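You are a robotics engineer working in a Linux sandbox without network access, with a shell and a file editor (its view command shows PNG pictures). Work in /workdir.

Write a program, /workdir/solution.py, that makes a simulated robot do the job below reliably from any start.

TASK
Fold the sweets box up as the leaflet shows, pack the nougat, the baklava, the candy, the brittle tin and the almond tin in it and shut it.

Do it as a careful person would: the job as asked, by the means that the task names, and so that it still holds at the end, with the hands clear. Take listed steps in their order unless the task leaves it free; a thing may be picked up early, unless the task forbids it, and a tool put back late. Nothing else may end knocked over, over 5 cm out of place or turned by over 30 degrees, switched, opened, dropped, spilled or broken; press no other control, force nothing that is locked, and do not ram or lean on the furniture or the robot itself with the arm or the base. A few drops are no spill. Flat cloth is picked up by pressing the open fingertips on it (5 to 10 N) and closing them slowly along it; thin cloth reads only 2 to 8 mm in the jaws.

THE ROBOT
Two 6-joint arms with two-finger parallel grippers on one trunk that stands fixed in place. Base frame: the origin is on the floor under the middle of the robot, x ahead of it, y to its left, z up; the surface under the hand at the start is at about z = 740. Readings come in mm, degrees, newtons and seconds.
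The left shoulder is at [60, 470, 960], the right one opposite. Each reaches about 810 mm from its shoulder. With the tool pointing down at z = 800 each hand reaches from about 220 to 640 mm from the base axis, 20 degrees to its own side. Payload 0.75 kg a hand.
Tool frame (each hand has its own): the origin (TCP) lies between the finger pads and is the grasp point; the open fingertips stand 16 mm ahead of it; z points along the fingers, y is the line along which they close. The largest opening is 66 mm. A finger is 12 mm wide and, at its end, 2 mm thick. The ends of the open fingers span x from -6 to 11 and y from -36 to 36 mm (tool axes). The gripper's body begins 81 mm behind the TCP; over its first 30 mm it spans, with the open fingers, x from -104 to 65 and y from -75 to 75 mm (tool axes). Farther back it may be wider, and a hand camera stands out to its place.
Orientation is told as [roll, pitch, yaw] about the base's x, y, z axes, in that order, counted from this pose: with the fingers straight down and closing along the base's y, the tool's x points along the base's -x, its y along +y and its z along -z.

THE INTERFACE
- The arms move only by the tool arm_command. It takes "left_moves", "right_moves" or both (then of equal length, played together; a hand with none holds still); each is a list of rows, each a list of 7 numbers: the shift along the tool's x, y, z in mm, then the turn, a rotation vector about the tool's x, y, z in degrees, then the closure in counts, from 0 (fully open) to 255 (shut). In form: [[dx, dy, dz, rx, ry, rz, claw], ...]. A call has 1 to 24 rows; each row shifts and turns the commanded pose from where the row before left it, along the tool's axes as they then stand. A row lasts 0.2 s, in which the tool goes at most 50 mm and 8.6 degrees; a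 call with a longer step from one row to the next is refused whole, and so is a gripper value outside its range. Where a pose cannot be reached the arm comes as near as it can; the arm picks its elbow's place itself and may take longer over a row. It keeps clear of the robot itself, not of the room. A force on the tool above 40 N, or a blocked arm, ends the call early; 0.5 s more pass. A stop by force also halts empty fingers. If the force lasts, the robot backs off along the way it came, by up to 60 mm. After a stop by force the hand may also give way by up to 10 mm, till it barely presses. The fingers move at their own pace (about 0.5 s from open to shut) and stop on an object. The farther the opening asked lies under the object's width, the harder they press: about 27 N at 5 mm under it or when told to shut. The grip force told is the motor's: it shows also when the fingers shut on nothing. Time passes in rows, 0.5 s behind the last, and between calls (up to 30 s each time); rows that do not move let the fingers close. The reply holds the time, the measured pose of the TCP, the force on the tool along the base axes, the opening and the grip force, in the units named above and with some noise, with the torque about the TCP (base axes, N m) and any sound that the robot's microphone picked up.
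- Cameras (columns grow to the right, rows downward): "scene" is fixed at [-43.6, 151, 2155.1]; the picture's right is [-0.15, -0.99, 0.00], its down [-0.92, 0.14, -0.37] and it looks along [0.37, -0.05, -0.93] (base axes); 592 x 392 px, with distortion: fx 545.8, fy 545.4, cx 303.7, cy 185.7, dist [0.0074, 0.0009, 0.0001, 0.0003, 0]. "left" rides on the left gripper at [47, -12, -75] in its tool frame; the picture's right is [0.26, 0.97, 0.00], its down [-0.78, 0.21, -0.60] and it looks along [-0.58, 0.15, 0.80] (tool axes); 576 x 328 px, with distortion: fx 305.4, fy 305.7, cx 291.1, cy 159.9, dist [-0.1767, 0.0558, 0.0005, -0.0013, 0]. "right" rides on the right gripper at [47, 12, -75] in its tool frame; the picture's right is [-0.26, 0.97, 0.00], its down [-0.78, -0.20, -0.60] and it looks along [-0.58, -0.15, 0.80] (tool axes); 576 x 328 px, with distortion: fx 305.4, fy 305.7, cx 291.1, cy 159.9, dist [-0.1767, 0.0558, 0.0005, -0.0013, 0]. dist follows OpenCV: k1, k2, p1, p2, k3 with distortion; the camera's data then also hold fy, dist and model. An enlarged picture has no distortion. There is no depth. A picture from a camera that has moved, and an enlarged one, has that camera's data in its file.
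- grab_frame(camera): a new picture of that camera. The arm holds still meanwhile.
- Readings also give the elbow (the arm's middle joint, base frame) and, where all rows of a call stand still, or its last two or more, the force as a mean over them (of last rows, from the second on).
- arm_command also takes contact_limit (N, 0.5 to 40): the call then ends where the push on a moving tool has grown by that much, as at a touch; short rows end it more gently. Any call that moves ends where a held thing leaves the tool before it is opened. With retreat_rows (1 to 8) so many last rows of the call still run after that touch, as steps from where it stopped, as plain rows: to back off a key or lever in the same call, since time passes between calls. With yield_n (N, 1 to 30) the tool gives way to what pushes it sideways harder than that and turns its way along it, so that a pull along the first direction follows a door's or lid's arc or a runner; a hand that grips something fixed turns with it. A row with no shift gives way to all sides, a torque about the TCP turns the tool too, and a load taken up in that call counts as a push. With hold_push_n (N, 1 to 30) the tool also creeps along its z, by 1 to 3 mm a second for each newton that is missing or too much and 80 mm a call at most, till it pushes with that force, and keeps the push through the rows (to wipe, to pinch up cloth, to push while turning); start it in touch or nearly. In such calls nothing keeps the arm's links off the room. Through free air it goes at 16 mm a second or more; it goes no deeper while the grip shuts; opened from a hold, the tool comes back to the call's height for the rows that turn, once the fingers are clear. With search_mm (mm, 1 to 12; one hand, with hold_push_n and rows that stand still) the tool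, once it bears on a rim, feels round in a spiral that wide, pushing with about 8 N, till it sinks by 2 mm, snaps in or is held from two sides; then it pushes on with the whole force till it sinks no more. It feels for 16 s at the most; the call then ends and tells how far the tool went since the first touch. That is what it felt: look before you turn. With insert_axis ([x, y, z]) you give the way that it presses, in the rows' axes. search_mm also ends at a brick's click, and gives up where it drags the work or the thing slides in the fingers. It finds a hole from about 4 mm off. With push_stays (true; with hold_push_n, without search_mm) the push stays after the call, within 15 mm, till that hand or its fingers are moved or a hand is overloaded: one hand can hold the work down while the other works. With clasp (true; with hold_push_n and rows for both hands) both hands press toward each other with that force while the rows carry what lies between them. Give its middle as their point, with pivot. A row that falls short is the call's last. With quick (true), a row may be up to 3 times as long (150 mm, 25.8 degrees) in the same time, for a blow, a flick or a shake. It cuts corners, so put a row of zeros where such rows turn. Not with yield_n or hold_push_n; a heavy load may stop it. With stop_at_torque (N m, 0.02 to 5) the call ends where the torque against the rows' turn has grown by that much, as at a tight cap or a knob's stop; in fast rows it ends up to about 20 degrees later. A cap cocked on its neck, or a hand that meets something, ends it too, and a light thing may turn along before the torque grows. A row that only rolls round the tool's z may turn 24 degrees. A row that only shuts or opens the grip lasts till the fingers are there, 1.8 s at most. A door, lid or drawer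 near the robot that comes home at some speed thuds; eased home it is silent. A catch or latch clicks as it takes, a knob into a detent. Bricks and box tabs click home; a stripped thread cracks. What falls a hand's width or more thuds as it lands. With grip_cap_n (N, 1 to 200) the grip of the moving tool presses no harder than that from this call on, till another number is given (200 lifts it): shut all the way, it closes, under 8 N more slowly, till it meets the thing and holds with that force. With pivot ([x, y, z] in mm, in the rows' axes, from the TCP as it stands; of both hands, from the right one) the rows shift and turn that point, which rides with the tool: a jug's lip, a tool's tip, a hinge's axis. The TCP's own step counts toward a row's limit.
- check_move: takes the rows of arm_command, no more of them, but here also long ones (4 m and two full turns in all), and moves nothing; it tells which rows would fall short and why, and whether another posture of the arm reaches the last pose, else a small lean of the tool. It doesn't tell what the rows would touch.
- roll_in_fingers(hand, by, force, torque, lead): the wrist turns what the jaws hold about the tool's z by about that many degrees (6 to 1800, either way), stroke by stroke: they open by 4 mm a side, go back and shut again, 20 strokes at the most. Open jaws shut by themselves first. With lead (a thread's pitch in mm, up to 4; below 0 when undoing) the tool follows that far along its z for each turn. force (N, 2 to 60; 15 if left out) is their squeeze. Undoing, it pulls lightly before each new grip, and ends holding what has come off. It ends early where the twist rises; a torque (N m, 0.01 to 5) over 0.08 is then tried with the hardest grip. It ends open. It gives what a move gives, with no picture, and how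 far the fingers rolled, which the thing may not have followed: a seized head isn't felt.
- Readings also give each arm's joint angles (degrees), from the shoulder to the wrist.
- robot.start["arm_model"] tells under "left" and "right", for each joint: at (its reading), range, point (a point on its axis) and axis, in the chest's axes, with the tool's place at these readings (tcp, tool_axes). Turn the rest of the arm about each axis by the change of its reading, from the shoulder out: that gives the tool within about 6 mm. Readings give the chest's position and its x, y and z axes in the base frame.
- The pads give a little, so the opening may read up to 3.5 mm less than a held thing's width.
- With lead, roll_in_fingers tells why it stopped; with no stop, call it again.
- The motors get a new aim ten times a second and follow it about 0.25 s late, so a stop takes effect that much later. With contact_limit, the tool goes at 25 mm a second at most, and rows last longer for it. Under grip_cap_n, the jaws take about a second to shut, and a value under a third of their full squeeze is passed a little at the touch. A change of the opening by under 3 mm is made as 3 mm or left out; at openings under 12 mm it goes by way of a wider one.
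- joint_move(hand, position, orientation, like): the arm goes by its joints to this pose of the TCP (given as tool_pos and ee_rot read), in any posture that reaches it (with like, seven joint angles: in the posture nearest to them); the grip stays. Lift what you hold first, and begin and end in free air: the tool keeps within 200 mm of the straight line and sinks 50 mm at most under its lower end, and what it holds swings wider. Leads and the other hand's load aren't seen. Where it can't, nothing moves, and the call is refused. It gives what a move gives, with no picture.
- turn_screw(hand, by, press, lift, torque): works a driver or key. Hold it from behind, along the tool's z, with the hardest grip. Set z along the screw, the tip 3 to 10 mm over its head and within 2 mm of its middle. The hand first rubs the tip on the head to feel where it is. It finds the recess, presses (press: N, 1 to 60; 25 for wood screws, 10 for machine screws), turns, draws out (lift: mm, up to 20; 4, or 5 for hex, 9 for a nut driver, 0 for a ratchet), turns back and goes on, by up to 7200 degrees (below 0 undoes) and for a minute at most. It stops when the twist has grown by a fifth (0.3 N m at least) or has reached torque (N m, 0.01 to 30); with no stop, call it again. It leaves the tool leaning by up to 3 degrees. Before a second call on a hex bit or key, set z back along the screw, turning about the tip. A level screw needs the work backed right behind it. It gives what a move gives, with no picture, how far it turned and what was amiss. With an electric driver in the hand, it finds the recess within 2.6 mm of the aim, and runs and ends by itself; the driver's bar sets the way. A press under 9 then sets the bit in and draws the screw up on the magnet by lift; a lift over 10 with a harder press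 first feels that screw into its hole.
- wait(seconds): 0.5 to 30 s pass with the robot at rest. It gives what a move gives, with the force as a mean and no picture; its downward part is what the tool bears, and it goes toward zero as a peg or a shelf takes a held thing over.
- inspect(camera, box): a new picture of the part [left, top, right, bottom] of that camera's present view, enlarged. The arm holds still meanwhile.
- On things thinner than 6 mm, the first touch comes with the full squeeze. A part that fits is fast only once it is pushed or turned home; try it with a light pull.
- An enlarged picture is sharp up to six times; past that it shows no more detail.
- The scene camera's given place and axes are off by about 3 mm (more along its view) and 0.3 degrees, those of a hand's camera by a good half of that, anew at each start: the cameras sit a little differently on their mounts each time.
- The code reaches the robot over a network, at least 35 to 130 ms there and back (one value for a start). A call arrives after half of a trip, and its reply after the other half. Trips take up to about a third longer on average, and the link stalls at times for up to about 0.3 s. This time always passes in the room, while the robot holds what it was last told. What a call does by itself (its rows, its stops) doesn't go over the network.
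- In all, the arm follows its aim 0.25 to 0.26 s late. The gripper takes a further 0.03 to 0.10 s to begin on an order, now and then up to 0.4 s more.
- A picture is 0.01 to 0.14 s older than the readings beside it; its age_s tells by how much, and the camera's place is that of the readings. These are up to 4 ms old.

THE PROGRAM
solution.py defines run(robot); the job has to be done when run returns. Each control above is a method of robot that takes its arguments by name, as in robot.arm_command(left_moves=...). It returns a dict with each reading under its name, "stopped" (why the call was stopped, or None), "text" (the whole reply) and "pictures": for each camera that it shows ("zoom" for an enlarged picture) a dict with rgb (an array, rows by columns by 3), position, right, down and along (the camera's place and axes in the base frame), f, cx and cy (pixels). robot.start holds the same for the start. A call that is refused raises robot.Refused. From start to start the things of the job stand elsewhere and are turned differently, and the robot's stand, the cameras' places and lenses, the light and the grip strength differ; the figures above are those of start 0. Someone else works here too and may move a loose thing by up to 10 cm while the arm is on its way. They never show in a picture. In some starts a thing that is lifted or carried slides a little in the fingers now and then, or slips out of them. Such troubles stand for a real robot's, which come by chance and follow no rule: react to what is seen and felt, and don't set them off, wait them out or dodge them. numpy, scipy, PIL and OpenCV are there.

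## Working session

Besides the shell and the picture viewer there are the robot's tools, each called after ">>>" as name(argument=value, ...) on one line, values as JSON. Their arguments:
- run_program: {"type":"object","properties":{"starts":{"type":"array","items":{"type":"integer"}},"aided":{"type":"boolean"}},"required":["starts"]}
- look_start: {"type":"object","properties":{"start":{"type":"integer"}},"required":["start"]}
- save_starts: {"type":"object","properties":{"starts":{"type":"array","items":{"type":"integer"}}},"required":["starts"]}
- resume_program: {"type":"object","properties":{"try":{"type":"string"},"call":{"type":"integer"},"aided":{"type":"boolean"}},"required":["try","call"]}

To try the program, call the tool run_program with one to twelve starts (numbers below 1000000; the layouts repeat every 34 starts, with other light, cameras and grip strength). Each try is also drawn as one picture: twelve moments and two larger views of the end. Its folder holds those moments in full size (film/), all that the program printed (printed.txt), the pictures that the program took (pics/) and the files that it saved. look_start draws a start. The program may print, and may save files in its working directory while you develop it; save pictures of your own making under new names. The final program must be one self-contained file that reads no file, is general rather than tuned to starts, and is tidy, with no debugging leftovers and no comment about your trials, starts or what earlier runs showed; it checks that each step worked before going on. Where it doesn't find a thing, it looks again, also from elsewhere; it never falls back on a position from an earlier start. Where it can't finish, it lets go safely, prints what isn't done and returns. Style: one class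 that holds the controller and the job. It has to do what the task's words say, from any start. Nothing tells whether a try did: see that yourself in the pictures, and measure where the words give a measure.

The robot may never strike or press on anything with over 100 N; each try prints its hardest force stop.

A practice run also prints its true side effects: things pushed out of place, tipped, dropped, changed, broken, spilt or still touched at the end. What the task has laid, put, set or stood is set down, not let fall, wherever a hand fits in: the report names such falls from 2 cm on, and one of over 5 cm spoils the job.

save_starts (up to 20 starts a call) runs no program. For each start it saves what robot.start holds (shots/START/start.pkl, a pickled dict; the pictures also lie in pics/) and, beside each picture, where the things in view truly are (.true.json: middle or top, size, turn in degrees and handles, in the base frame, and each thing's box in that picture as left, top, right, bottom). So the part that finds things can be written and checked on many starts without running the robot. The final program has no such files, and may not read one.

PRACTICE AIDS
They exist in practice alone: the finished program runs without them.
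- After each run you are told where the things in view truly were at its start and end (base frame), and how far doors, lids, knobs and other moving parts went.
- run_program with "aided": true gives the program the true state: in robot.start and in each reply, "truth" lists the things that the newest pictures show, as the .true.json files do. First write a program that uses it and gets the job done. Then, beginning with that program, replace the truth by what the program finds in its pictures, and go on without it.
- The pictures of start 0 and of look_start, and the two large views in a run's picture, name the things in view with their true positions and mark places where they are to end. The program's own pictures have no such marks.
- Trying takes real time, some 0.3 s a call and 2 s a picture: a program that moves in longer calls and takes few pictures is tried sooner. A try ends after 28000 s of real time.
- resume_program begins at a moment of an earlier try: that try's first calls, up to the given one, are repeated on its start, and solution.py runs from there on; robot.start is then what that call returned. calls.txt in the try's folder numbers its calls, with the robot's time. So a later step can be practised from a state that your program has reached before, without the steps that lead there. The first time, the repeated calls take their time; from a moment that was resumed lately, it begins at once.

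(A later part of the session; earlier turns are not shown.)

```bash
cd /workdir; cat dev/job.py
```

```text
    # ------------------------------------------------------------------ planning

    def standing(self, folds, skip=()):
        """The panels that are off the table, as blocks (map from the base frame, low corner, high corner)."""
        found = []
        for name, F in panel_frames(folds).items():
            outline = np.array(PANELS[name][3], float)
            if name not in skip and carry(F, np.c_[outline, 0 * outline[:, 0]])[:, 2].max() > 4:
                found.append((inverse(self.box() @ F), np.r_[outline.min(0), 0], np.r_[outline.max(0), CARD]))
        return found

    def lying(self, skip=None):
        """The sweets as blocks."""
        return [(inverse(on_table(place)), size * (-0.5, -0.5, 0), size * (0.5, 0.5, 1) + CARD * UP)
                for name, place in self.sweets.items() if name != skip for size in [np.array(SWEETS[name].size)]]

    def room(self, balls, blocks, touching=()):
        """Least gap from a hand to table, trunk, easel and blocks; the fingers may touch the last named."""
        centre, radius, depth = balls[:, :3], balls[:, 3], balls[:, 4]
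        x, z = centre[:, 0], centre[:, 2]
        weight = np.maximum(1, 70 / (depth + 20))
        gaps = [(z - radius - TABLE - CARD)[depth > 40], trunk_gap(balls) + 10,
                (np.maximum(self.far_edge + 0.2 * (z - TABLE) - x, abs(centre[:, 1]) - 300) - radius)[depth > 70]]
        for group, part in ((blocks, depth > 0), (touching, depth > 70)):
            for F, low, high in group:
                p = carry(F, centre)
                gaps.append(((np.linalg.norm(p - np.clip(p, low, high), axis=1) - radius) * weight)[part])
        return min(gap.min() for gap in gaps)

    def slack(self, hand, poses, forces=(0, 0, 0)):
        """How far the joints keep from their limits, and the arm from the trunk, while the fingertips push."""
        q = np.array([self.solve(hand, M) for M in poses])
        if abs(np.diff(q, axis=0, prepend=q[:1])).max() > 100 or (q > JOINT_HIGH).any() or (q < JOINT_LOW).any():
            return -1.0
        if np.any(forces):
            forces = np.broadcast_to(forces, (len(q), 3))
            q = np.r_[q, q + [joint_loads(hand, *pair)[1] / SERVO for pair in zip(q, forces)]]
        low, high = (q - JOINT_LOW) * (1, 1, 1, 1, 0.4, 0.5), (JOINT_HIGH - q) * (1, 1, 1, 1, 1, 0.5)
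        tips = [arm_chain(hand, a)[0] @ frame(p=TIP) for a in q]
        near = [hand_balls(hand, M, OPEN) for M in tips if M[0, 3] < 380]
        return min(low.min(), high.min(), *(trunk_gap(balls)[0] / 2 for balls in near))

    @staticmethod
    def tips_at(point, R):
        """Pose with orientation R whose fingertips' lower edge is at a point."""
        return frame(R, point) @ frame(p=(4.5 * np.sign(R[2, 0]) * (abs(R[2, 0]) > 0.1), 0, 0))

    def tips_on(self, spot, R):
        return self.tips_at(carry(self.box(), spot), R)

    def holds(self, hand, spots, scenes, force, rolls=(0, 180)):
        """Ways to press the fingertips on one of the spots, as (room, worth, pose, opening, balls), best first."""
        found = []
        for (spot, worth), heading, tilt, roll in product(spots, range(-110, 31, 20), (0, 15, 25, 35, 45), rolls):
            M = self.tips_on(spot, lean(heading * SIDE[hand], tilt, roll))
            slack = self.slack(hand, [M], force)
            if slack > 2:
                for opening in (OPEN, 40) if spot[2] == CARD else (0,):
                    balls = hand_balls(hand, M, opening)
                    room = min(self.room(balls[balls[:, 4] > 15], scene) for scene in scenes)
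                    balls = np.r_[balls, hand_balls(hand, self.back_off(M, 65), opening)[2 * len(FINGER):]]
                    found.append((min(slack * 2, room, 18), worth - tilt / 15 + opening / 15, M, opening, balls))
        return sorted(found, key=lambda o: -o[0] - o[1])

    @staticmethod
    def pair(works, holds):
        """The way to work and the way to hold that suit each other best, as (merit, room, work, hold)."""
        best = (-np.inf, -np.inf, None, None)
        for work, hold in product(works, holds):
            if min(work[0], hold[0]) + work[1] + hold[1] > best[0]:
                room = min(work[0], hold[0], room_between(work[-1], hold[-1]) - 10)
                best = max(best, (room + work[1] + hold[1], room, work, hold), key=lambda b: b[0])
        return best

    def plan(self, courses, marks, spots, moving, hidden=()):
        """Choose among (hand, worth, course) and among the spots where the other hand may hold the card."""
        family = set(moving) | {n for n in PANELS if PANELS[n][0] in moving}
        others, choices = self.standing(self.folds, family | set(hidden)) + self.lying(), []
        own = [self.standing({**self.folds, **courses[0][2](u).folds}, set(PANELS) - family) for u in marks]
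        for hand in sorted({c[0] for c in courses}):
            works = []
            for _, worth, course in (c for c in courses if c[0] == hand):
                steps = [course(u) for u in marks]
                slack = self.slack(hand, [s.pose for s in steps], [1.5 * s.force for s in steps])
                if slack > 2:
                    balls = [hand_balls(hand, step.pose, step.opening) for step in steps]
                    room = min(self.room(b, others, o) for b, o in zip(balls, own))
                    balls.append(hand_balls(hand, self.back_off(steps[0].pose, 120), steps[0].opening)[2 * len(FINGER):])
                    works.append((min(2 * slack, room, 18), worth, hand, course, np.vstack(balls)))
            holds = self.holds(OTHER[hand], spots, [others + o for o in own], -21 * UP)
            choices.append(self.pair(sorted(works, key=lambda o: -o[0] - o[1]), holds))
        _, room, work, hold = max(choices, key=lambda c: c[0])
        if room < -2:
            raise Failed(f"there is no room for both hands at the {title(moving[0])}")
        print('plan', title(moving[0]), round(room, 1), np.round(work[:2], 1), work[2], work[3](marks[0]).pose[:3, 2], np.round(hold[:2], 1), carry(inverse(self.box()), hold[2][:3, 3]), hold[2][:3, 2], hold[3])  #dev
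        return work[2], work[3], hold[2], hold[3]

    # ------------------------------------------------------------------ working on the card

    def press_down(self, hand, M, opening, force):
        """Put the fingertips on the card and keep them pressed."""
        self.travel(hand, self.back_off(M, 65), opening)
        self.move(hand, frame(p=6 * UP) @ M, step=12)
        self.bear_down(hand, M, opening, force)

    def bear_down(self, hand, M, opening, force):
        """From just above M, feel for the card and press on it with a force."""
        push = np.r_[force, 0][:4]
        self.settle(hand)
        self.follow(**{hand: self.line(hand, [M], step=3) + [(M, opening, (0, 0, -6, push[3]))]})
        self.goal[hand] = M = self.pose(hand)
        self.follow(**{hand: [(M, opening, push * (k, k, k, 1)) for k in (0.6, 0.85, 1)]})
        self.say('press', hand)
        short = -push[2] - self.reply[hand + "_contact_force"][2]
        if abs(short) > 3:
            self.follow(**{hand: [(M, opening, push - (0, 0, np.clip(0.8 * short, -6, 3), 0))]})

    def let_up(self, hand):
        M = self.goal[hand]
        path = [(M, self.opening(hand), self.push[hand] * k) for k in (0.6, 0.3, 0)]
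        self.follow(**{hand: path + self.line(hand, [frame(p=8 * UP) @ M, self.back_off(M, 70)], step=15)})

    def play(self, hand, steps, gain=1.0, grip=None):
        path = [(s.pose, s.opening, (*(gain * s.force), s.finger * s.opening / 2)) for s in steps]
        self.follow(grip, **{hand: path})

    def engage(self, hand, step, hold, spread, opening=0):
        """Hold the card down with the other hand and bring the working one to its first step."""
        push = unit(step.force * (1, 1, 0))
        wide = frame(p=-push * (3 if opening else 7)) @ step.pose
        self.travel(hand, self.back_off(wide, 120), max(opening, step.opening))
        self.press_down(OTHER[hand], hold, spread, -2 * push - 21 * UP)
        self.move(hand, self.back_off(wide, 55 if opening else 25), step=20)
        self.move(hand, wide, step=8)
        self.settle(hand, 1.5)
        self.move(hand, step.pose, step=4, opening=step.opening)

    def steer(self, hand, course, start, goal, stride=12, short=1, stop=np.inf):
        """Push along a course, by as much force as it takes to keep up; tells how far it got, and the gain."""
        marks = np.arange(start, goal + 20.0)
        track = np.array([carry(s.pose, (0, s.finger * s.opening / 2, 0)) for s in map(course, marks)])
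        at, gain, finger = start, 1.0, course(start).finger
        for _ in range(40):
            aim = min(goal + 1, at + stride)
            self.play(hand, [course((at + aim) / 2), course(aim)], gain)
            miss = np.linalg.norm(track - carry(self.pose(hand), (0, finger * self.width(hand) / 2, 0)), axis=1)
            at = marks[miss.argmin()]
            gain = max(0.4, gain + 0.04 * (aim - at))
            self.say(f'aim {aim:.0f} got {at:.0f} off {miss.min():.1f} gain {gain:.2f}', hand)
            if at >= goal - short or gain > (1.5 if at > stop else 2.6) or miss.min() > 9:
                break
        self.rep(f'got {at:.0f} off {miss.min():.1f} gain {gain:.2f}', hand)
        return at, gain

    def ease(self, hand, course, at, gain):
        """Let a bent panel spring back gently, and take both hands off."""
        rest = 0.65 * (at - 17)
        self.folds.update(course(rest + 5).folds)
        self.follow(**{hand: [(s.pose, s.opening, (*(max(0, 0.7 * gain * (u - rest) / (at - rest)) * s.force), 0))
                              for u in np.linspace(at, rest - 6, 10) for s in [course(u)]]})
        self.say('eased', hand)
        self.move(hand, opening=min(OPEN, self.opening(hand) + 12))
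        self.move(hand, self.goal[hand] @ frame(p=(0, 0, -45)), self.back_off(self.goal[hand], 85), step=15)
        self.let_up(OTHER[hand])

    def tow(self, hand, places):
        """Poses of a hand whose fingertips stay on one spot of the card while it passes through the places."""
        things = self.lying() + self.standing(self.folds)

        def track(option, chosen=places):
            return [self.tips_at(carry(on_table(p), (*option[:2], CARD)), lean(*option[2:])) for p in chosen]

        def merit(option):
            poses = track(option, places[[0, -1]])
            slack = self.slack(hand, poses, -11 * UP)
            room = self.room(hand_balls(hand, poses[0], 40), things) if slack > 0 else -99
            return min(2 * slack, room, 14) - option[3] / 2 - abs(option[0]) / 30 + abs(option[1] - 75) / 30

        front = (-85, -55) if self.folds["front ear", 1] < 20 else (-25, -10)
        spots = front if hand == self.front_hand() else (205, 235)
        return track(max(product((-50, -20, 0, 20, 50), spots, SIDE[hand] * np.arange(-120, 1, 30), (0, 5, 15, 30),
                                 (0, 180)), key=merit))

    def drag(self, goal):
        """Slide the box to a place, with fingertips pressed on its floor and, while that lies flat, on its lid."""
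        places = np.linspace(self.place, goal, int(max(abs(goal - self.place) * (1, 1, 2.5)) / 5) + 2)
        hands = HANDS if self.folds["back"] + self.folds["lid"] < 10 else [self.front_hand()]
        tracks = {hand: self.tow(hand, places) for hand in hands}
        print('tow', *[(carry(inverse(self.box()), t[0][:3, 3]), t[0][:3, 2]) for t in tracks.values()])  #dev
        for hand in hands:
            self.travel(hand, self.back_off(tracks[hand][0], 65), 40)
        self.follow(**{h: self.line(h, [frame(p=10 * UP) @ tracks[h][0]], step=12) for h in hands})
        self.follow(**{h: self.line(h, tracks[h][:1], step=4) + [(tracks[h][0], 40, -10 * UP)] * 2 for h in hands})
        pull = {h: 4 * unit(tracks[h][-1][:3, 3] - tracks[h][0][:3, 3]) - 10 * UP for h in hands}
        self.follow(**{h: [(M, 40, pull[h]) for M in tracks[h][1:]] for h in hands})
        for h in hands: self.rep('dragged', h)  #dev
        self.place = np.array(goal, float)
        self.follow(**{h: [(self.pose(h), 40, -k * UP) for k in (8, 4)]
                       + [(frame(p=z * UP) @ self.pose(h), 40, (0, 0, 0)) for z in (5, 20, 45, 70)] for h in hands})

    def crease(self, name, along):
        """Frame of a crease on the table: x runs out over the flat panel, y along the crease."""
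        _, point, axis, _ = PANELS[name]
        axis = np.r_[axis, 0.0]
        return self.box() @ frame(np.c_[np.cross(UP, axis), -axis, UP], np.r_[point, 0] + along * abs(axis))

    @staticmethod
    def pinch_pose(C, tilt, finger, x, z, angle, width):
        """Pose with the inner fingertip at x, z by a crease, rolled inward by angle."""
        R = turn(1, -angle) @ turn(0, tilt) @ axes(-UP, (finger, 0, 0))
        return C @ frame(R, (x, 0, z + 4.5 * abs(sin(tilt)))) @ frame(p=(0, finger * width / 2, 0))

    def pinch(self, name, height, middle, trim, roll=42, press=21, inset=4):
        """Start a fold: one fingertip pins the crease, the other takes the edge, and the hand rolls inward."""
        width = height * cos(self.folds[name]) + inset
        level, wide = trim - np.degrees(np.arctan2(2.6, width)), width + 5
        blocks = self.standing(self.folds, [name] + [n for n in PANELS if PANELS[n][0] == name]) + self.lying()
        other = {h: self.balls(OTHER[h]) for h in HANDS}

        def merit(option):
            hand, along, tilt, finger = option
            poses = [self.pinch_pose(self.crease(name, middle + along), tilt, finger, -inset, z, a, width)
                     for z, a in ((60, 0), (CARD, 0), (CARD, roll / 2), (CARD, roll))]
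            slack = self.slack(hand, poses, -press * UP)
            balls = [hand_balls(hand, M, wide) for M in poses] if slack > 0 else []
            room = min([min(self.room(b, blocks), room_between(b, other[hand])) for b in balls] or [-99])
            return min(2 * slack, room, 16) - abs(tilt) / 4 - abs(along) / 15 + slack / 20

        best = max(product(HANDS, (-25, 0, 25), range(-30, 31, 10), (1, -1)), key=merit)
        if merit(best) < -8:
            raise Failed(f"there is no room to pinch the {title(name)}")
        print('pinch', title(name), best, round(merit(best), 1))  #dev
        hand, along, tilt, finger = best
        C = self.crease(name, middle + along)
        pose = partial(self.pinch_pose, C, tilt, finger)
        self.travel(hand, pose(-inset, 25, level, wide), wide)
        self.move(hand, pose(-inset, 9, level, wide), step=8)
        self.bear_down(hand, pose(-inset, CARD, level, wide), wide, (0, 0, -press, -0.4 * finger * width))
        x, _, z = carry(inverse(C) @ self.pose(hand), (0, -finger * wide / 2, 0)) - 4.5 * abs(sin(tilt)) * UP
        self.rep(f'down x {x:.1f}', hand)
        force = self.push[hand][2] * UP - 5 * C[:3, 0]
        self.move(hand, pose(x, z, level, width), force=(*force, -finger * width / 2), opening=height - 12, grip=16, rest=4)
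        width = self.width(hand)
< truncated lines 245-264 >
...(out, 5)))
        up = along if angle > 84 - out else np.array([sin(out + 6), 0, cos(out + 6)])
        tip = height * along + CARD / 2 * (normal + UP) - BITE * up
        tip[2] = max(tip[2], 4 + 4.5 * abs(sin(tilt)))
        opening = np.interp(angle, (30, 90), (36, 22))
        R = turn(1, out) @ turn(0, tilt) @ axes(-UP, (finger, 0, 0))
        lever = np.interp(angle, (75, 90), (height, height - BITE))
        rise = np.interp(angle, (15, 60, 90, 160), (35, 5, 0, -70))
        force = C[:3, :3] @ np.array([-cos(rise), 0, sin(rise)]) * 4.4 * height / lever / sin(angle + rise)
        return Step(C @ frame(R, tip) @ frame(p=(0, -finger * opening / 2, 0)), opening, force, finger, {name: angle})

    def bend(self, name, height, middle, goal):
        """Fold a half raised panel over to goal while the other hand holds the card down."""
        start = self.folds[name]
        courses = [(hand, out / 4 - abs(tilt) / 10,
                    partial(self.bend_step, name, height, self.crease(name, middle + along), out, tilt, finger))
                   for hand, along, out, tilt, finger in product(
                       HANDS, (-15, 15), (5, 12, 20, 28), (-40, -30, -15, 0, 15, 30, 40), (1, -1))]
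        C = inverse(self.box()) @ self.crease(name, middle)
        spots = [(carry(C, (-d, a, CARD)).round(3), -d / 12 - abs(a) / 25) for d in (85, 110) for a in (-45, 0, 45)]
        hand, course, *hold = self.plan(courses, np.linspace(start, goal, 5), spots, [name])
        self.engage(hand, course(start), *hold)
        at, gain = self.steer(hand, course, start, goal, stop=124 if name[0] == "side" else np.inf)
        self.call("wait", seconds=10)
        self.rep("dwelt", hand)
        self.ease(hand, course, at, gain)

    def ear_step(self, name, tilted, finger, angle):
        """One finger's inner face low behind an ear that has turned by angle."""
        end = np.sign(PANELS[name][1][1])
        F = self.box() @ panel_frames({**self.folds, name: angle})[name]
        inward = unit(F[:3, 2] * (1, 1, 0))
        facing = turn(2, name[1] * end * np.interp(angle, (0, 150), (8, -12))) @ inward
        R = axes(tilted[:, 2], -finger * facing)
        tip = carry(F, (94.5 * name[1], np.interp(angle, (60, 140), (128, 133)) * end, -0.5))
        tip[2] = TABLE + np.interp(angle, (20, 60), (17, 11))
        opening = np.interp(angle, (120, 150), (10, 8)) + 38 * max(0, tilted[:, 2] @ inward)
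        return Step(frame(R, tip) @ frame(p=(0, -finger * opening / 2, 0)), opening, 1.5 * inward, finger,
                    {name: angle})

    def tuck(self, name, goal):
        """Turn an ear inward."""
        start, inward = self.folds[name], -name[1] * self.box()[:3, 0]
        away = -np.sign(PANELS[name][1][1])
        aslant = unit(inward + away * self.box()[:3, 1])
        courses = [(hand, -tilt / 4 + 40 * min(0, R[:, 2] @ inward, R[:, 2] @ aslant),
                    partial(self.ear_step, name, R, finger))
                   for hand in HANDS for heading, tilt in [(0, 0), *product((-60, -90, -120), (8, 16, 24))]
                   for R in [lean(heading * SIDE[hand], tilt)] for finger in (1, -1)]
        spots = [((0, d, CARD), -d / 12) for d in (10, 30)] if away > 0 else [(RIM, 0)]
        hand, course, *hold = self.plan(courses, np.linspace(start, goal, 5), spots, [name])
        self.engage(hand, course(start), *hold, opening=26)
        at, gain = self.steer(hand, course, start, goal, 18)
        self.call("wait", seconds=10)
        self.rep("dwelt", hand)
        self.ease(hand, course, at, gain)

    def roll_step(self, start, along, tilt, finger, angle):
        """The fingers behind the front wall, its rim and the inner wall, which have turned by angle in all."""
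        usual = [[np.interp(u, ROLL.sum(1), column) for column in ROLL.T] for u in (sum(start), angle)]
        folds = usual[1] + np.subtract(start, usual[0]) * np.clip(1 - (angle - sum(start)) / 40, 0, 1)
        folds = dict(zip(("front", "rim", "inner"), folds))
        C = self.crease("front", along)
        F = inverse(C) @ self.box() @ panel_frames(folds)["inner"]
        tip = carry(F, (along, -141 - np.interp(angle, (120, 180, 270), (37, 35, 33)),
                        np.interp(angle, (90, 180, 220), (-3, -1, 0))))
        out = np.interp(angle, (20, 60, 180, 270), (32, 38, 38, 0))
        if angle < 60:
            under = carry(F, (along, -190, 0)) - BITE * np.array([sin(out - 20), 0, cos(out - 20)]) + (3, 0, 0)
            tip += min(1, (60 - angle) / 20) * (under - tip)
            tip[2] = max(tip[2], 4)
        astride = (np.interp(angle, (205, 245), (9, CARD / 2)) - tip[0]) / cos(out)
        opening = np.interp(angle, (70, 140, 160), (0, 50, astride)) if angle < 160 else astride
        rise = np.interp(angle, (15, 60, 105, 140, 180, 225, 270), (45, 25, 0, -45, -85, -75, -40))
        size = np.interp(angle, (15, 110, 140, 180, 225, 270), (2.5, 2.5, 4.5, 7, 6, 4))
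        R = turn(1, out) @ turn(0, tilt) @ axes(-UP, (-finger, 0, 0))
        force = C[:3, :3] @ np.array([-cos(rise), 0, sin(rise)]) * size
        return Step(C @ frame(R, tip) @ frame(p=(0, -finger * opening / 2, 0)), opening, force, finger, folds)

    def pressers(self, hand, balls):
        """The best way for a hand to press on the rim beside the other one, as (room, pose)."""
        far = np.sign(cos(self.place[2]))
        spots = [((x * far, -78, 57), -abs(x + 55) / 15) for x in (-65, -50)]
        holds = self.holds(hand, spots, [self.lying()], -28 * UP, (90, 270))
        holds = [(room, worth + 8 * abs(M[:3, 0] @ self.box()[:3, 1]), M, b) for room, worth, M, _, b in holds]
        _, room, _, hold = self.pair([(18, 0, balls)], sorted(holds, key=lambda o: -o[0] - o[1]))
        return room, hold and hold[2]

    def roll_over(self):
        """Raise the front wall, roll the inner wall over the ears and press its tabs into their slots."""
        preset = [self.folds[name] for name in ("front", "rim", "inner")]
        start, along = sum(preset), 25 * np.sign(cos(self.place[2]))
        hand, other = self.front_hand(), OTHER[self.front_hand()]
        courses = []
        for tilt, finger in product((-20, -10, 0, 10, 20), (1, -1)):
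            course = partial(self.roll_step, preset, along, tilt, finger)
            room = self.pressers(other, hand_balls(hand, course(270).pose, 10))[0]
            courses.append((hand, min(room, 12) - abs(tilt) / 3, course))
        spots = [((0, d, CARD), -d / 12) for d in (20, 40)]
        marks = [u for u in (start, 60, 105, 150, 190, 230, 270) if u >= start]
        hand, course, *hold = self.plan(courses, marks, spots, ["front", "rim"], FRONT_EARS)
        self.engage(hand, course(start), *hold)
        at, gain = self.steer(hand, course, start, 182, short=6)
        if at < 170:
            self.ease(hand, course, at, gain)
            return
        for first in range(185, 270, 30):
            self.play(hand, [course(u) for u in range(first, first + 30, 5)])
            self.say(f'v {first}', hand)
        self.folds.update(front=90.0, rim=58.0, inner=120.0)
        self.let_up(other)
        self.latch(hand, course(270).pose)

    def latch(self, hand, M):
        """With the doubled wall between one hand's fingers, press on its rim with the other till the tabs click."""
        other = OTHER[hand]
        for force in (26, 31, 34):
            for grip in (12, 12, 5):
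                self.move(hand, M, opening=0, grip=grip, rest=4)
                self.say(f'squeeze {grip}', hand)
            self.place[:2] += self.box()[:2, 1] * (carry(inverse(self.box()), self.pose(hand)[:3, 3])[1] + 80.5)
            self.rep(f'squeezed {self.place}', hand)
            room, P = self.pressers(other, self.balls(hand))
            print('presser', round(room, 1), P[:3, 2])  #dev
            if room < -2:
                raise Failed("there is no room to press on the rim")
            self.heard = ""
            self.press_down(other, P, 0, -(force - 6) * UP)
            for push in (force, force, force + 2):
                self.follow(**{other: [(self.goal[other], 0, (*self.push[other][:2], -push))] * 4})
                self.follow(3, **{hand: [(M, 0, (0, 0, 0))] * 8})
                self.rep(f'press {self.heard} w {self.width(hand)}', other)
                if self.heard.count("click") > 1:
                    break
            self.call("wait", seconds=3)
            self.let_up(other)
            if "click" in self.heard:
                break
        self.folds.update(front=90.0, rim=82.0, inner=97.0)
        self.move(hand, opening=28, grip=200, rest=2)
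        self.move(hand, M @ frame(p=(0, 0, -60)), step=15)

    def front_hand(self):
        return "right" if cos(self.place[2]) > 0 else "left"

    def lift_step(self, name, along, out, finger, angle):
        """The fingers on a wing of the lid, which has risen by angle."""
        folds = {"back": angle, "lid": 0}
        F = self.box() @ panel_frames({**self.folds, **folds})[name]
        R = self.box()[:3, :3] @ turn(0, 0.7 * angle - out) @ axes(-UP, (finger, 0, 0))
        return Step(frame(R, carry(F, (103 * name[1], along, CARD / 2))), 26, F[:3, 1] * angle / 35, 0, folds)

    def lift_lid(self, goal=70):
        """Take the lid by a wing and raise it, so that a hand can get behind it."""
        start = self.folds["back"]
        courses = [(hand, -abs(out - 30) / 10, partial(self.lift_step, ("wing", s), along, out, finger))
                   for hand, s, along, out, finger in product(HANDS, (1, -1), (195, 215), (20, 30, 40), (1, -1))]
        spots = [((x, y, CARD), y / 10) for x in (-30, 0, 30) for y in (-20, 10)]
        hand, course, *hold = self.plan(courses, np.linspace(start, goal, 4), spots, ["back", "lid"])
        self.travel(hand, course(start).pose @ frame(p=(0, 0, -70)), 26)
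        self.press_down(OTHER[hand], *hold, -21 * UP)
        self.move(hand, course(start).pose, step=12)
        self.move(hand, opening=0, grip=12, rest=5)
        self.play(hand, [course(u)._replace(opening=0) for u in np.linspace(start, goal, 17)[1:]])
        self.rep('up', hand)
        self.call("wait", seconds=8)
        self.play(hand, [course(u)._replace(opening=0) for u in np.linspace(goal, 0.45 * goal, 9)], 0)
        self.folds.update(back=0.4 * goal, lid=0.0)
        self.move(hand, opening=26, grip=200, rest=1)
        self.move(hand, self.goal[hand] @ frame(p=(0, 0, -50)), step=15)
        self.let_up(OTHER[hand])

    def lid_step(self, R, rest, reach, angle):
        """The shut fingertips on the outside of the lid, which points angle from flat."""
        back = np.interp(angle, (sum(rest), max(112, sum(rest) + 35)), (rest[0], 90))
        folds = {"back": back, "lid": angle - back}
        F = self.box() @ panel_frames(folds)["lid"]
        along, inward = F[:3, 1], F[:3, 2]
        clear = np.degrees(np.arctan2(R[:, 2] @ inward, -R[:, 2] @ along))
        short, depth = max(0, 12 - clear), np.interp(clear, (15, 50), (BITE + 5, 158 - reach))
        tip = carry(F, (0, 292.5 - depth * cos(short), -depth * sin(short))) - inward * 4 * abs(R[:, 0] @ inward)
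        return Step(frame(R, tip), 0, inward * 170 / (175 - depth), 0, folds)

    def behind_lid(self, goal, reach, hold=None):
        """Hold the box by its rim and bring the other hand behind the lid; tells that hand and its course."""
        rest, hand = (self.folds["back"], self.folds["lid"]), OTHER[self.front_hand()]
        courses = [(hand, -abs(tilt - 45) / 5 - aside / 10,
                    partial(self.lid_step, lean(self.place[2] - 90 + aside * SIDE[hand], tilt, roll), rest, reach))
                   for tilt, aside, roll in product((30, 38, 45, 52), (0, 15, 30), (0, 90, 180, 270))]
        _, course, pose, _ = self.plan(courses, np.linspace(sum(rest), goal, 5), [(RIM, 0)], ["back", "lid"])
        first = course(sum(rest))
        wide = frame(p=-12 * unit(first.force)) @ first.pose
        self.travel(hand, wide @ frame(p=(0, 0, -45)), 0)
        self.press_down(OTHER[hand], pose if hold is None else hold, 0, -18 * UP)
        self.move(hand, wide, step=10)
        return hand, course

    def raise_back(self):
        """Stand the back wall up and let its crease set."""
        start = self.folds["back"] + self.folds["lid"]
        hand, course = self.behind_lid(118, 70)
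        self.play(hand, [course(u) for u in np.linspace(start, 118, 24)])
        self.rep('up', hand)
        self.call("wait", seconds=10)
        self.play(hand, [course(u) for u in np.linspace(118, 52, 14)], 0)
        self.folds.update(back=44.0, lid=12.0)
        self.move(hand, self.goal[hand] @ frame(p=(0, 0, -50)), step=15)
        self.let_up(OTHER[hand])

    def horn_pose(self, tilt, depth):
        """The shut fingers leaning out over the rim by tilt, with their tips depth past its inner corner."""
        R = lean(self.place[2] + 90, tilt, 180)
        return frame(R, carry(self.box(), (0, -75.5, 54))) @ frame(p=(4.5 + 0.3 * max(depth, 0), 0, depth))

    def shut(self):
        """Push the lid down, with the other hand's fingers as a shoehorn for the flap."""
        start, front = self.folds["back"] + self.folds["lid"], self.front_hand()
        hand, course = self.behind_lid(150, 95, self.tips_on(RIM, lean(self.place[2] + 90, 45, 180)))
        self.play(hand, [course(u) for u in np.linspace(start, 144, 23)])
        self.rep('ajar', hand)
        M = self.goal[front]
        self.follow(**{front: [(M, 0, self.push[front] * k) for k in (0.6, 0.3, 0)]
                       + self.line(front, [self.horn_pose(44, 0) @ frame(p=(3, 0, 0)), self.horn_pose(42, 6)], step=4)})
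        self.rep('horn', front)
        stages = np.array([(144, 42, 6, 1, 0), (148, 38, 7, 1, 1), (152, 27, 7, 2, 3), (158, 24, 7, 3, 4),
                           (163, 28, 7, 3.5, 4), (167, 35, 6, 3.5, 4), (171, 42, 5, 3.5, 4)])
        for a, b in zip(stages, stages[1:]):
            marks = np.linspace(a, b, 5)[1:]
            self.follow(**{front: [(self.horn_pose(*m[1:3]), 0, m[4] * self.box()[:3, 1] - 2 * UP) for m in marks],
                           hand: [(course(m[0]).pose, 0, m[3] * course(m[0]).force) for m in marks]})
            self.say(f'horn {b}', front)
            self.rep(f'horn {b[0]}', hand)
        self.move(front, self.goal[front] @ frame(p=(0, 0, -12)), self.back_off(self.goal[front], 70), step=6)
        self.rep('off', hand)
        self.play(hand, [course(u) for u in np.linspace(172, 180, 6)], 3)
        self.play(hand, [course(180)] * 3, 5)
        self.rep('down', hand)
        if self.pose(hand)[2, 3] > course(177).pose[2, 3]:
            self.play(hand, [course(u) for u in np.linspace(168, 80, 22)], 0)
            self.folds.update(back=55.0, lid=45.0)
            self.move(hand, self.goal[hand] @ frame(p=(0, 0, -50)), step=15)
        else:
            self.call("wait", seconds=10)
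            self.folds.update(back=89.0, lid=93.0, flap=87.0)
            self.let_up(hand)
```

```bash
cd /workdir; sed -n 322,327p dev/head.py; sed -n 1,195p dev/ctl.py
```

```text
    origin, way = np.einsum("pji,pj->pi", R, eye - frames[:, :3, 3])[:, None], rays @ R
    t = (CARD / 2 - origin[..., 2]) / (way[..., 2] + 1e-9)
    cell = np.clip((origin[..., :2] + t[..., None] * way[..., :2]) * 2 + 400.5, 0, (799, 1099)).astype(int)
    t[(CHART[cell[..., 1], cell[..., 0]] != np.arange(len(R))[:, None]) | (t < 0)] = np.inf
    return (t.min(0) - 1) * np.linalg.norm(rays, axis=1), t.argmin(0)

class BoxFolder:
    """The controller of both arms and the job that it does."""

    def __init__(self, robot):
        self.robot = robot
        self.reply = robot.start
        self.command = {h: self.read_pose(h) for h in HANDS}
        self.claw = {h: 0 for h in HANDS}
        self.mount = {h: inverse(self.read_pose(h)) @ given_camera(robot.start["pictures"][h]) for h in HANDS}
        self.lenses = robot.start["pictures"]
        self.errors = {"left": np.zeros(18), "right": np.zeros(18), "scene": np.zeros(6)}
        self.bias = {h: np.zeros(6) for h in HANDS}
        self.goal = {h: self.pose(h) for h in HANDS}
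        self.push = {h: np.zeros(3) for h in HANDS}
        self.adrift, self.heard = True, ""
        self.place = np.zeros(3)
        self.folds = {name: 0.0 for name in PANELS}
        self.sweets, self.views = {}, []
        self.near_edge, self.far_edge = 320.0, 612.0
        self.edges = cut_edges(5)

    # ------------------------------------------------------------------ the arms

    def call(self, control, **arguments):
        reply = getattr(self.robot, control)(**arguments)
        if "left_tool_pos" in reply:
            self.reply = reply
        self.heard += str(reply.get("heard") or "")
        return reply

    def read_pose(self, hand):
        R = Rotation.from_euler("xyz", self.reply[hand + "_ee_rot"], degrees=True).as_matrix()
        return frame(R @ DOWN, self.reply[hand + "_tool_pos"])

    def motors(self, hand):
        return arm_angles(hand, self.read_pose(hand))

    def stand(self, hand, errors):
        """How the arm's foot truly stands against its drawing."""
        R = spin(errors[9:12])
        return frame(R, SHOULDER[hand] - R @ SHOULDER[hand] + errors[6:9])

    def tcp_at(self, hand, q, errors):
        return self.stand(hand, errors) @ arm_chain(hand, q + errors[:6])[0]

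    def pose(self, hand):
        """True pose of the point between the fingertips."""
        return self.tcp_at(hand, self.motors(hand), self.errors[hand]) @ frame(p=TIP)

    def solve(self, hand, M):
        """Motor angles that truly put the point between the fingertips at M."""
        errors = self.errors[hand]
        return arm_angles(hand, inverse(self.stand(hand, errors)) @ M @ frame(p=-TIP)) - errors[:6]

    def margin(self, hand, M):
        """Degrees that the nearest joint has left to its limit at M."""
        q = self.solve(hand, M)
        return min((q - JOINT_LOW).min(), (JOINT_HIGH - q).min())

    def aim_for(self, hand, q, sense, force):
        """Commanded pose under which the soft joints come to q while the fingertips push with force."""
        weight, load = joint_loads(hand, q, force)
        return arm_chain(hand, q - SAG * weight + PLAY * sense + load / SERVO + self.bias[hand])[0]

    def rows_along(self, hand, path):
        """Rows for a path of (true pose, opening, force), with sag and friction made up for."""
        command, rows = self.command[hand], []
        q_before = self.solve(hand, self.goal[hand]) if np.any(path[0][2]) else self.motors(hand)
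        sense = np.zeros(6)
        for M, opening, force in path:
            q = self.solve(hand, M)
            step = q - q_before
            if (q < JOINT_LOW - 4).any() or (q > JOINT_HIGH + 2).any() or abs(step).max() > 90:
                raise Failed(f"the {hand} hand cannot reach where it has to go")
            sense = np.where(abs(step) > 1e-6, np.clip(step / 0.05, -1, 1), sense)
            target = self.aim_for(hand, q, sense, force)
            D = inverse(command) @ target
            shift, rotation = D[:3, 3], spin_of(D[:3, :3])
            part = min(1.0, 49.5 / (np.linalg.norm(shift) + 1e-9), 8.55 / (np.linalg.norm(rotation) + 1e-9))
            rows.append([*(part * shift).tolist(), *(part * rotation).tolist(), round(255 * (1 - opening / OPEN))])
            command, q_before = command @ frame(spin(part * rotation), part * shift), q
        return rows

    def follow(self, grip=None, **paths):
        """Play the hands' paths together; a stop because the card gave way between the fingers is passed over."""
        length = max(map(len, paths.values()))
        paths = {h: path + path[-1:] * (length - len(path)) for h, path in paths.items()}
        rows = {h: self.rows_along(h, path) for h, path in paths.items()}
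        for first in range(0, length, 24):
            part = {h: rows[h][first:first + 24] for h in rows}
            reply = self.call("arm_command", **{h + "_moves": part[h] for h in part},
                              **({"grip_cap_n": grip} if grip else {}))
            self.claw.update({h: part[h][-1][6] for h in part})
            if reply["stopped"] or "out of reach" in reply["text"]:
                staying = {h: [(self.goal[h], self.opening(h), self.push[h])] * 2 for h in HANDS}
                self.adrift = True
                for h in HANDS if "now the measured one" in reply["text"] else part:
                    self.command[h] = self.aim_for(h, self.motors(h), np.zeros(6), (0, 0, 0))
                    self.goal[h], self.push[h] = self.pose(h), np.zeros(3)
                slip = re.search(r"row (\d+).*left the tool", reply["stopped"] or "")
                if not slip:
                    raise Failed(reply["stopped"] or "a pose is out of reach")
                print('  resumed', self.ncall)  #dev
                done = min(first + int(slip[1]), length - 1)
                return self.follow(**{**staying, **{h: path[done:] for h, path in paths.items()}})
            for h in part:
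                for row in part[h]:
                    self.command[h] = self.command[h] @ frame(spin(row[3:6]), row[:3])
        for h, path in paths.items():
            self.goal[h], self.push[h] = path[-1][0], np.array(path[-1][2], float)

    def width(self, hand):
        return self.reply[hand + "_gripper_width"]

    def opening(self, hand):
        return OPEN * (1 - self.claw[hand] / 255)

    def line(self, hand, poses, step=20.0, opening=None, force=(0, 0, 0), start=None):
        """A path through the poses in straight pieces, in rows of at most step mm."""
        path, A = [], self.goal[hand] if start is None else start
        opening = self.opening(hand) if opening is None else opening
        for B in poses:
            D = inverse(A) @ B
            count = int(max(np.linalg.norm(D[:3, 3]) / step, np.linalg.norm(spin_of(D[:3, :3])) / min(7, step))) + 1
            path += [(blend(A, B, (i + 1) / count), opening, force) for i in range(count)]
            A = B
        return path

    def move(self, hand, *poses, rest=0, grip=None, **how):
        path = self.line(hand, poses or [self.goal[hand]], **how)
        self.follow(grip, **{hand: path + path[-1:] * rest})

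    def settle(self, hand, within=1.0, tries=3):
        """Work off what friction has left of the error, in free air."""
        for _ in range(tries):
            if np.linalg.norm(self.pose(hand)[:3, 3] - self.goal[hand][:3, 3]) < within:
                return
            miss = self.solve(hand, self.goal[hand]) - self.motors(hand)
            self.follow(**{hand: [(self.goal[hand], self.opening(hand), (0, 0, 0))]})
            left = self.solve(hand, self.goal[hand]) - self.motors(hand)
            self.bias[hand] += np.clip(0.7 * left, -0.3, 0.3) * (abs(miss) > 0.03)

    def swing(self, hand, M, opening, height, start=None):
        """A path to M by the joints, with the fingertips at a height over the table except at its two ends."""
        A, path, floor = self.goal[hand] if start is None else start, [], TABLE + height
        ends = [frame(p=UP * max(0, floor - X[2, 3])) @ X for X in (A, M)]
        q0, q1 = (self.solve(hand, X) for X in ends)
        poses = []
        for t in np.linspace(0, 1, 61):
            X = self.tcp_at(hand, q0 + t * (q1 - q0), self.errors[hand]) @ frame(p=TIP)
            poses.append(frame(p=UP * max(0, floor - X[2, 3])) @ X)
        poses = [A] + poses + [M]
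        steps = [inverse(X) @ Y for X, Y in zip(poses, poses[1:])]
        cost = np.r_[0, np.cumsum([1e-6 + max(np.linalg.norm(D[:3, 3]) / 36, np.linalg.norm(spin_of(D[:3, :3])) / 7.5)
                                   for D in steps])]
        for s in np.linspace(0, cost[-1], int(cost[-1]) + 2)[1:]:
            i = min(np.searchsorted(cost, s) - 1, len(steps) - 1)
            X = blend(poses[i], poses[i + 1], (s - cost[i]) / (cost[i + 1] - cost[i]))
            path.append((X, opening, (0, 0, 0)))
        return path

    def ways(self, hand, M, opening, lowest):
        """Paths to M: straight swings at rising heights, then detours by an upright pose nearer the trunk."""
        for height in range(lowest, 320, 45):
            yield self.swing(hand, M, opening, height)
        q0, q1 = self.solve(hand, self.goal[hand]), self.solve(hand, M)
        for height, x, t in product((240, 170, 290), (420, 340), (1, 0.5, 0)):
            X = arm_chain(hand, q0 + t * (q1 - q0))[0]
            via = frame(axes(-UP, X[:3, 1]), (x, X[1, 3], TABLE + height))
            yield (self.swing(hand, via, opening, height if t == 1 else lowest)
                   + self.swing(hand, M, opening, height if t == 0 else lowest, via))

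    def route(self, hand, M, opening, lowest=90, load=None):
        """The first way to M that clears the box and the other hand, with the room that it leaves."""
        things, other = self.standing(self.folds) + self.lying(load), self.balls(OTHER[hand])
        best, enough = (-np.inf, None), 16
        for path in self.ways(hand, M, opening, lowest):
            if min(self.margin(hand, X) for X, _, _ in path) < -2:
                continue
            balls = [hand_balls(hand, X, max(opening, self.width(hand)), load) for X, _, _ in path[:-1] or path]
            room = min(min(self.room(b, things), room_between(b, other) - 10) for b in balls)
            if room > best[0] + 2:
                best = (room, path)
            enough -= 0.5
            if best[0] > enough:
                break
        if best[1] is None:
            raise Failed(f"the {hand} hand has no way to where it has to go")
        return best

    def travel(self, hand, M, opening, **how):
        room, path = self.route(hand, M, opening, **how)
        if room < 5: print('tight route', hand, round(room, 1))  #dev
        self.follow(**{hand: path})
```

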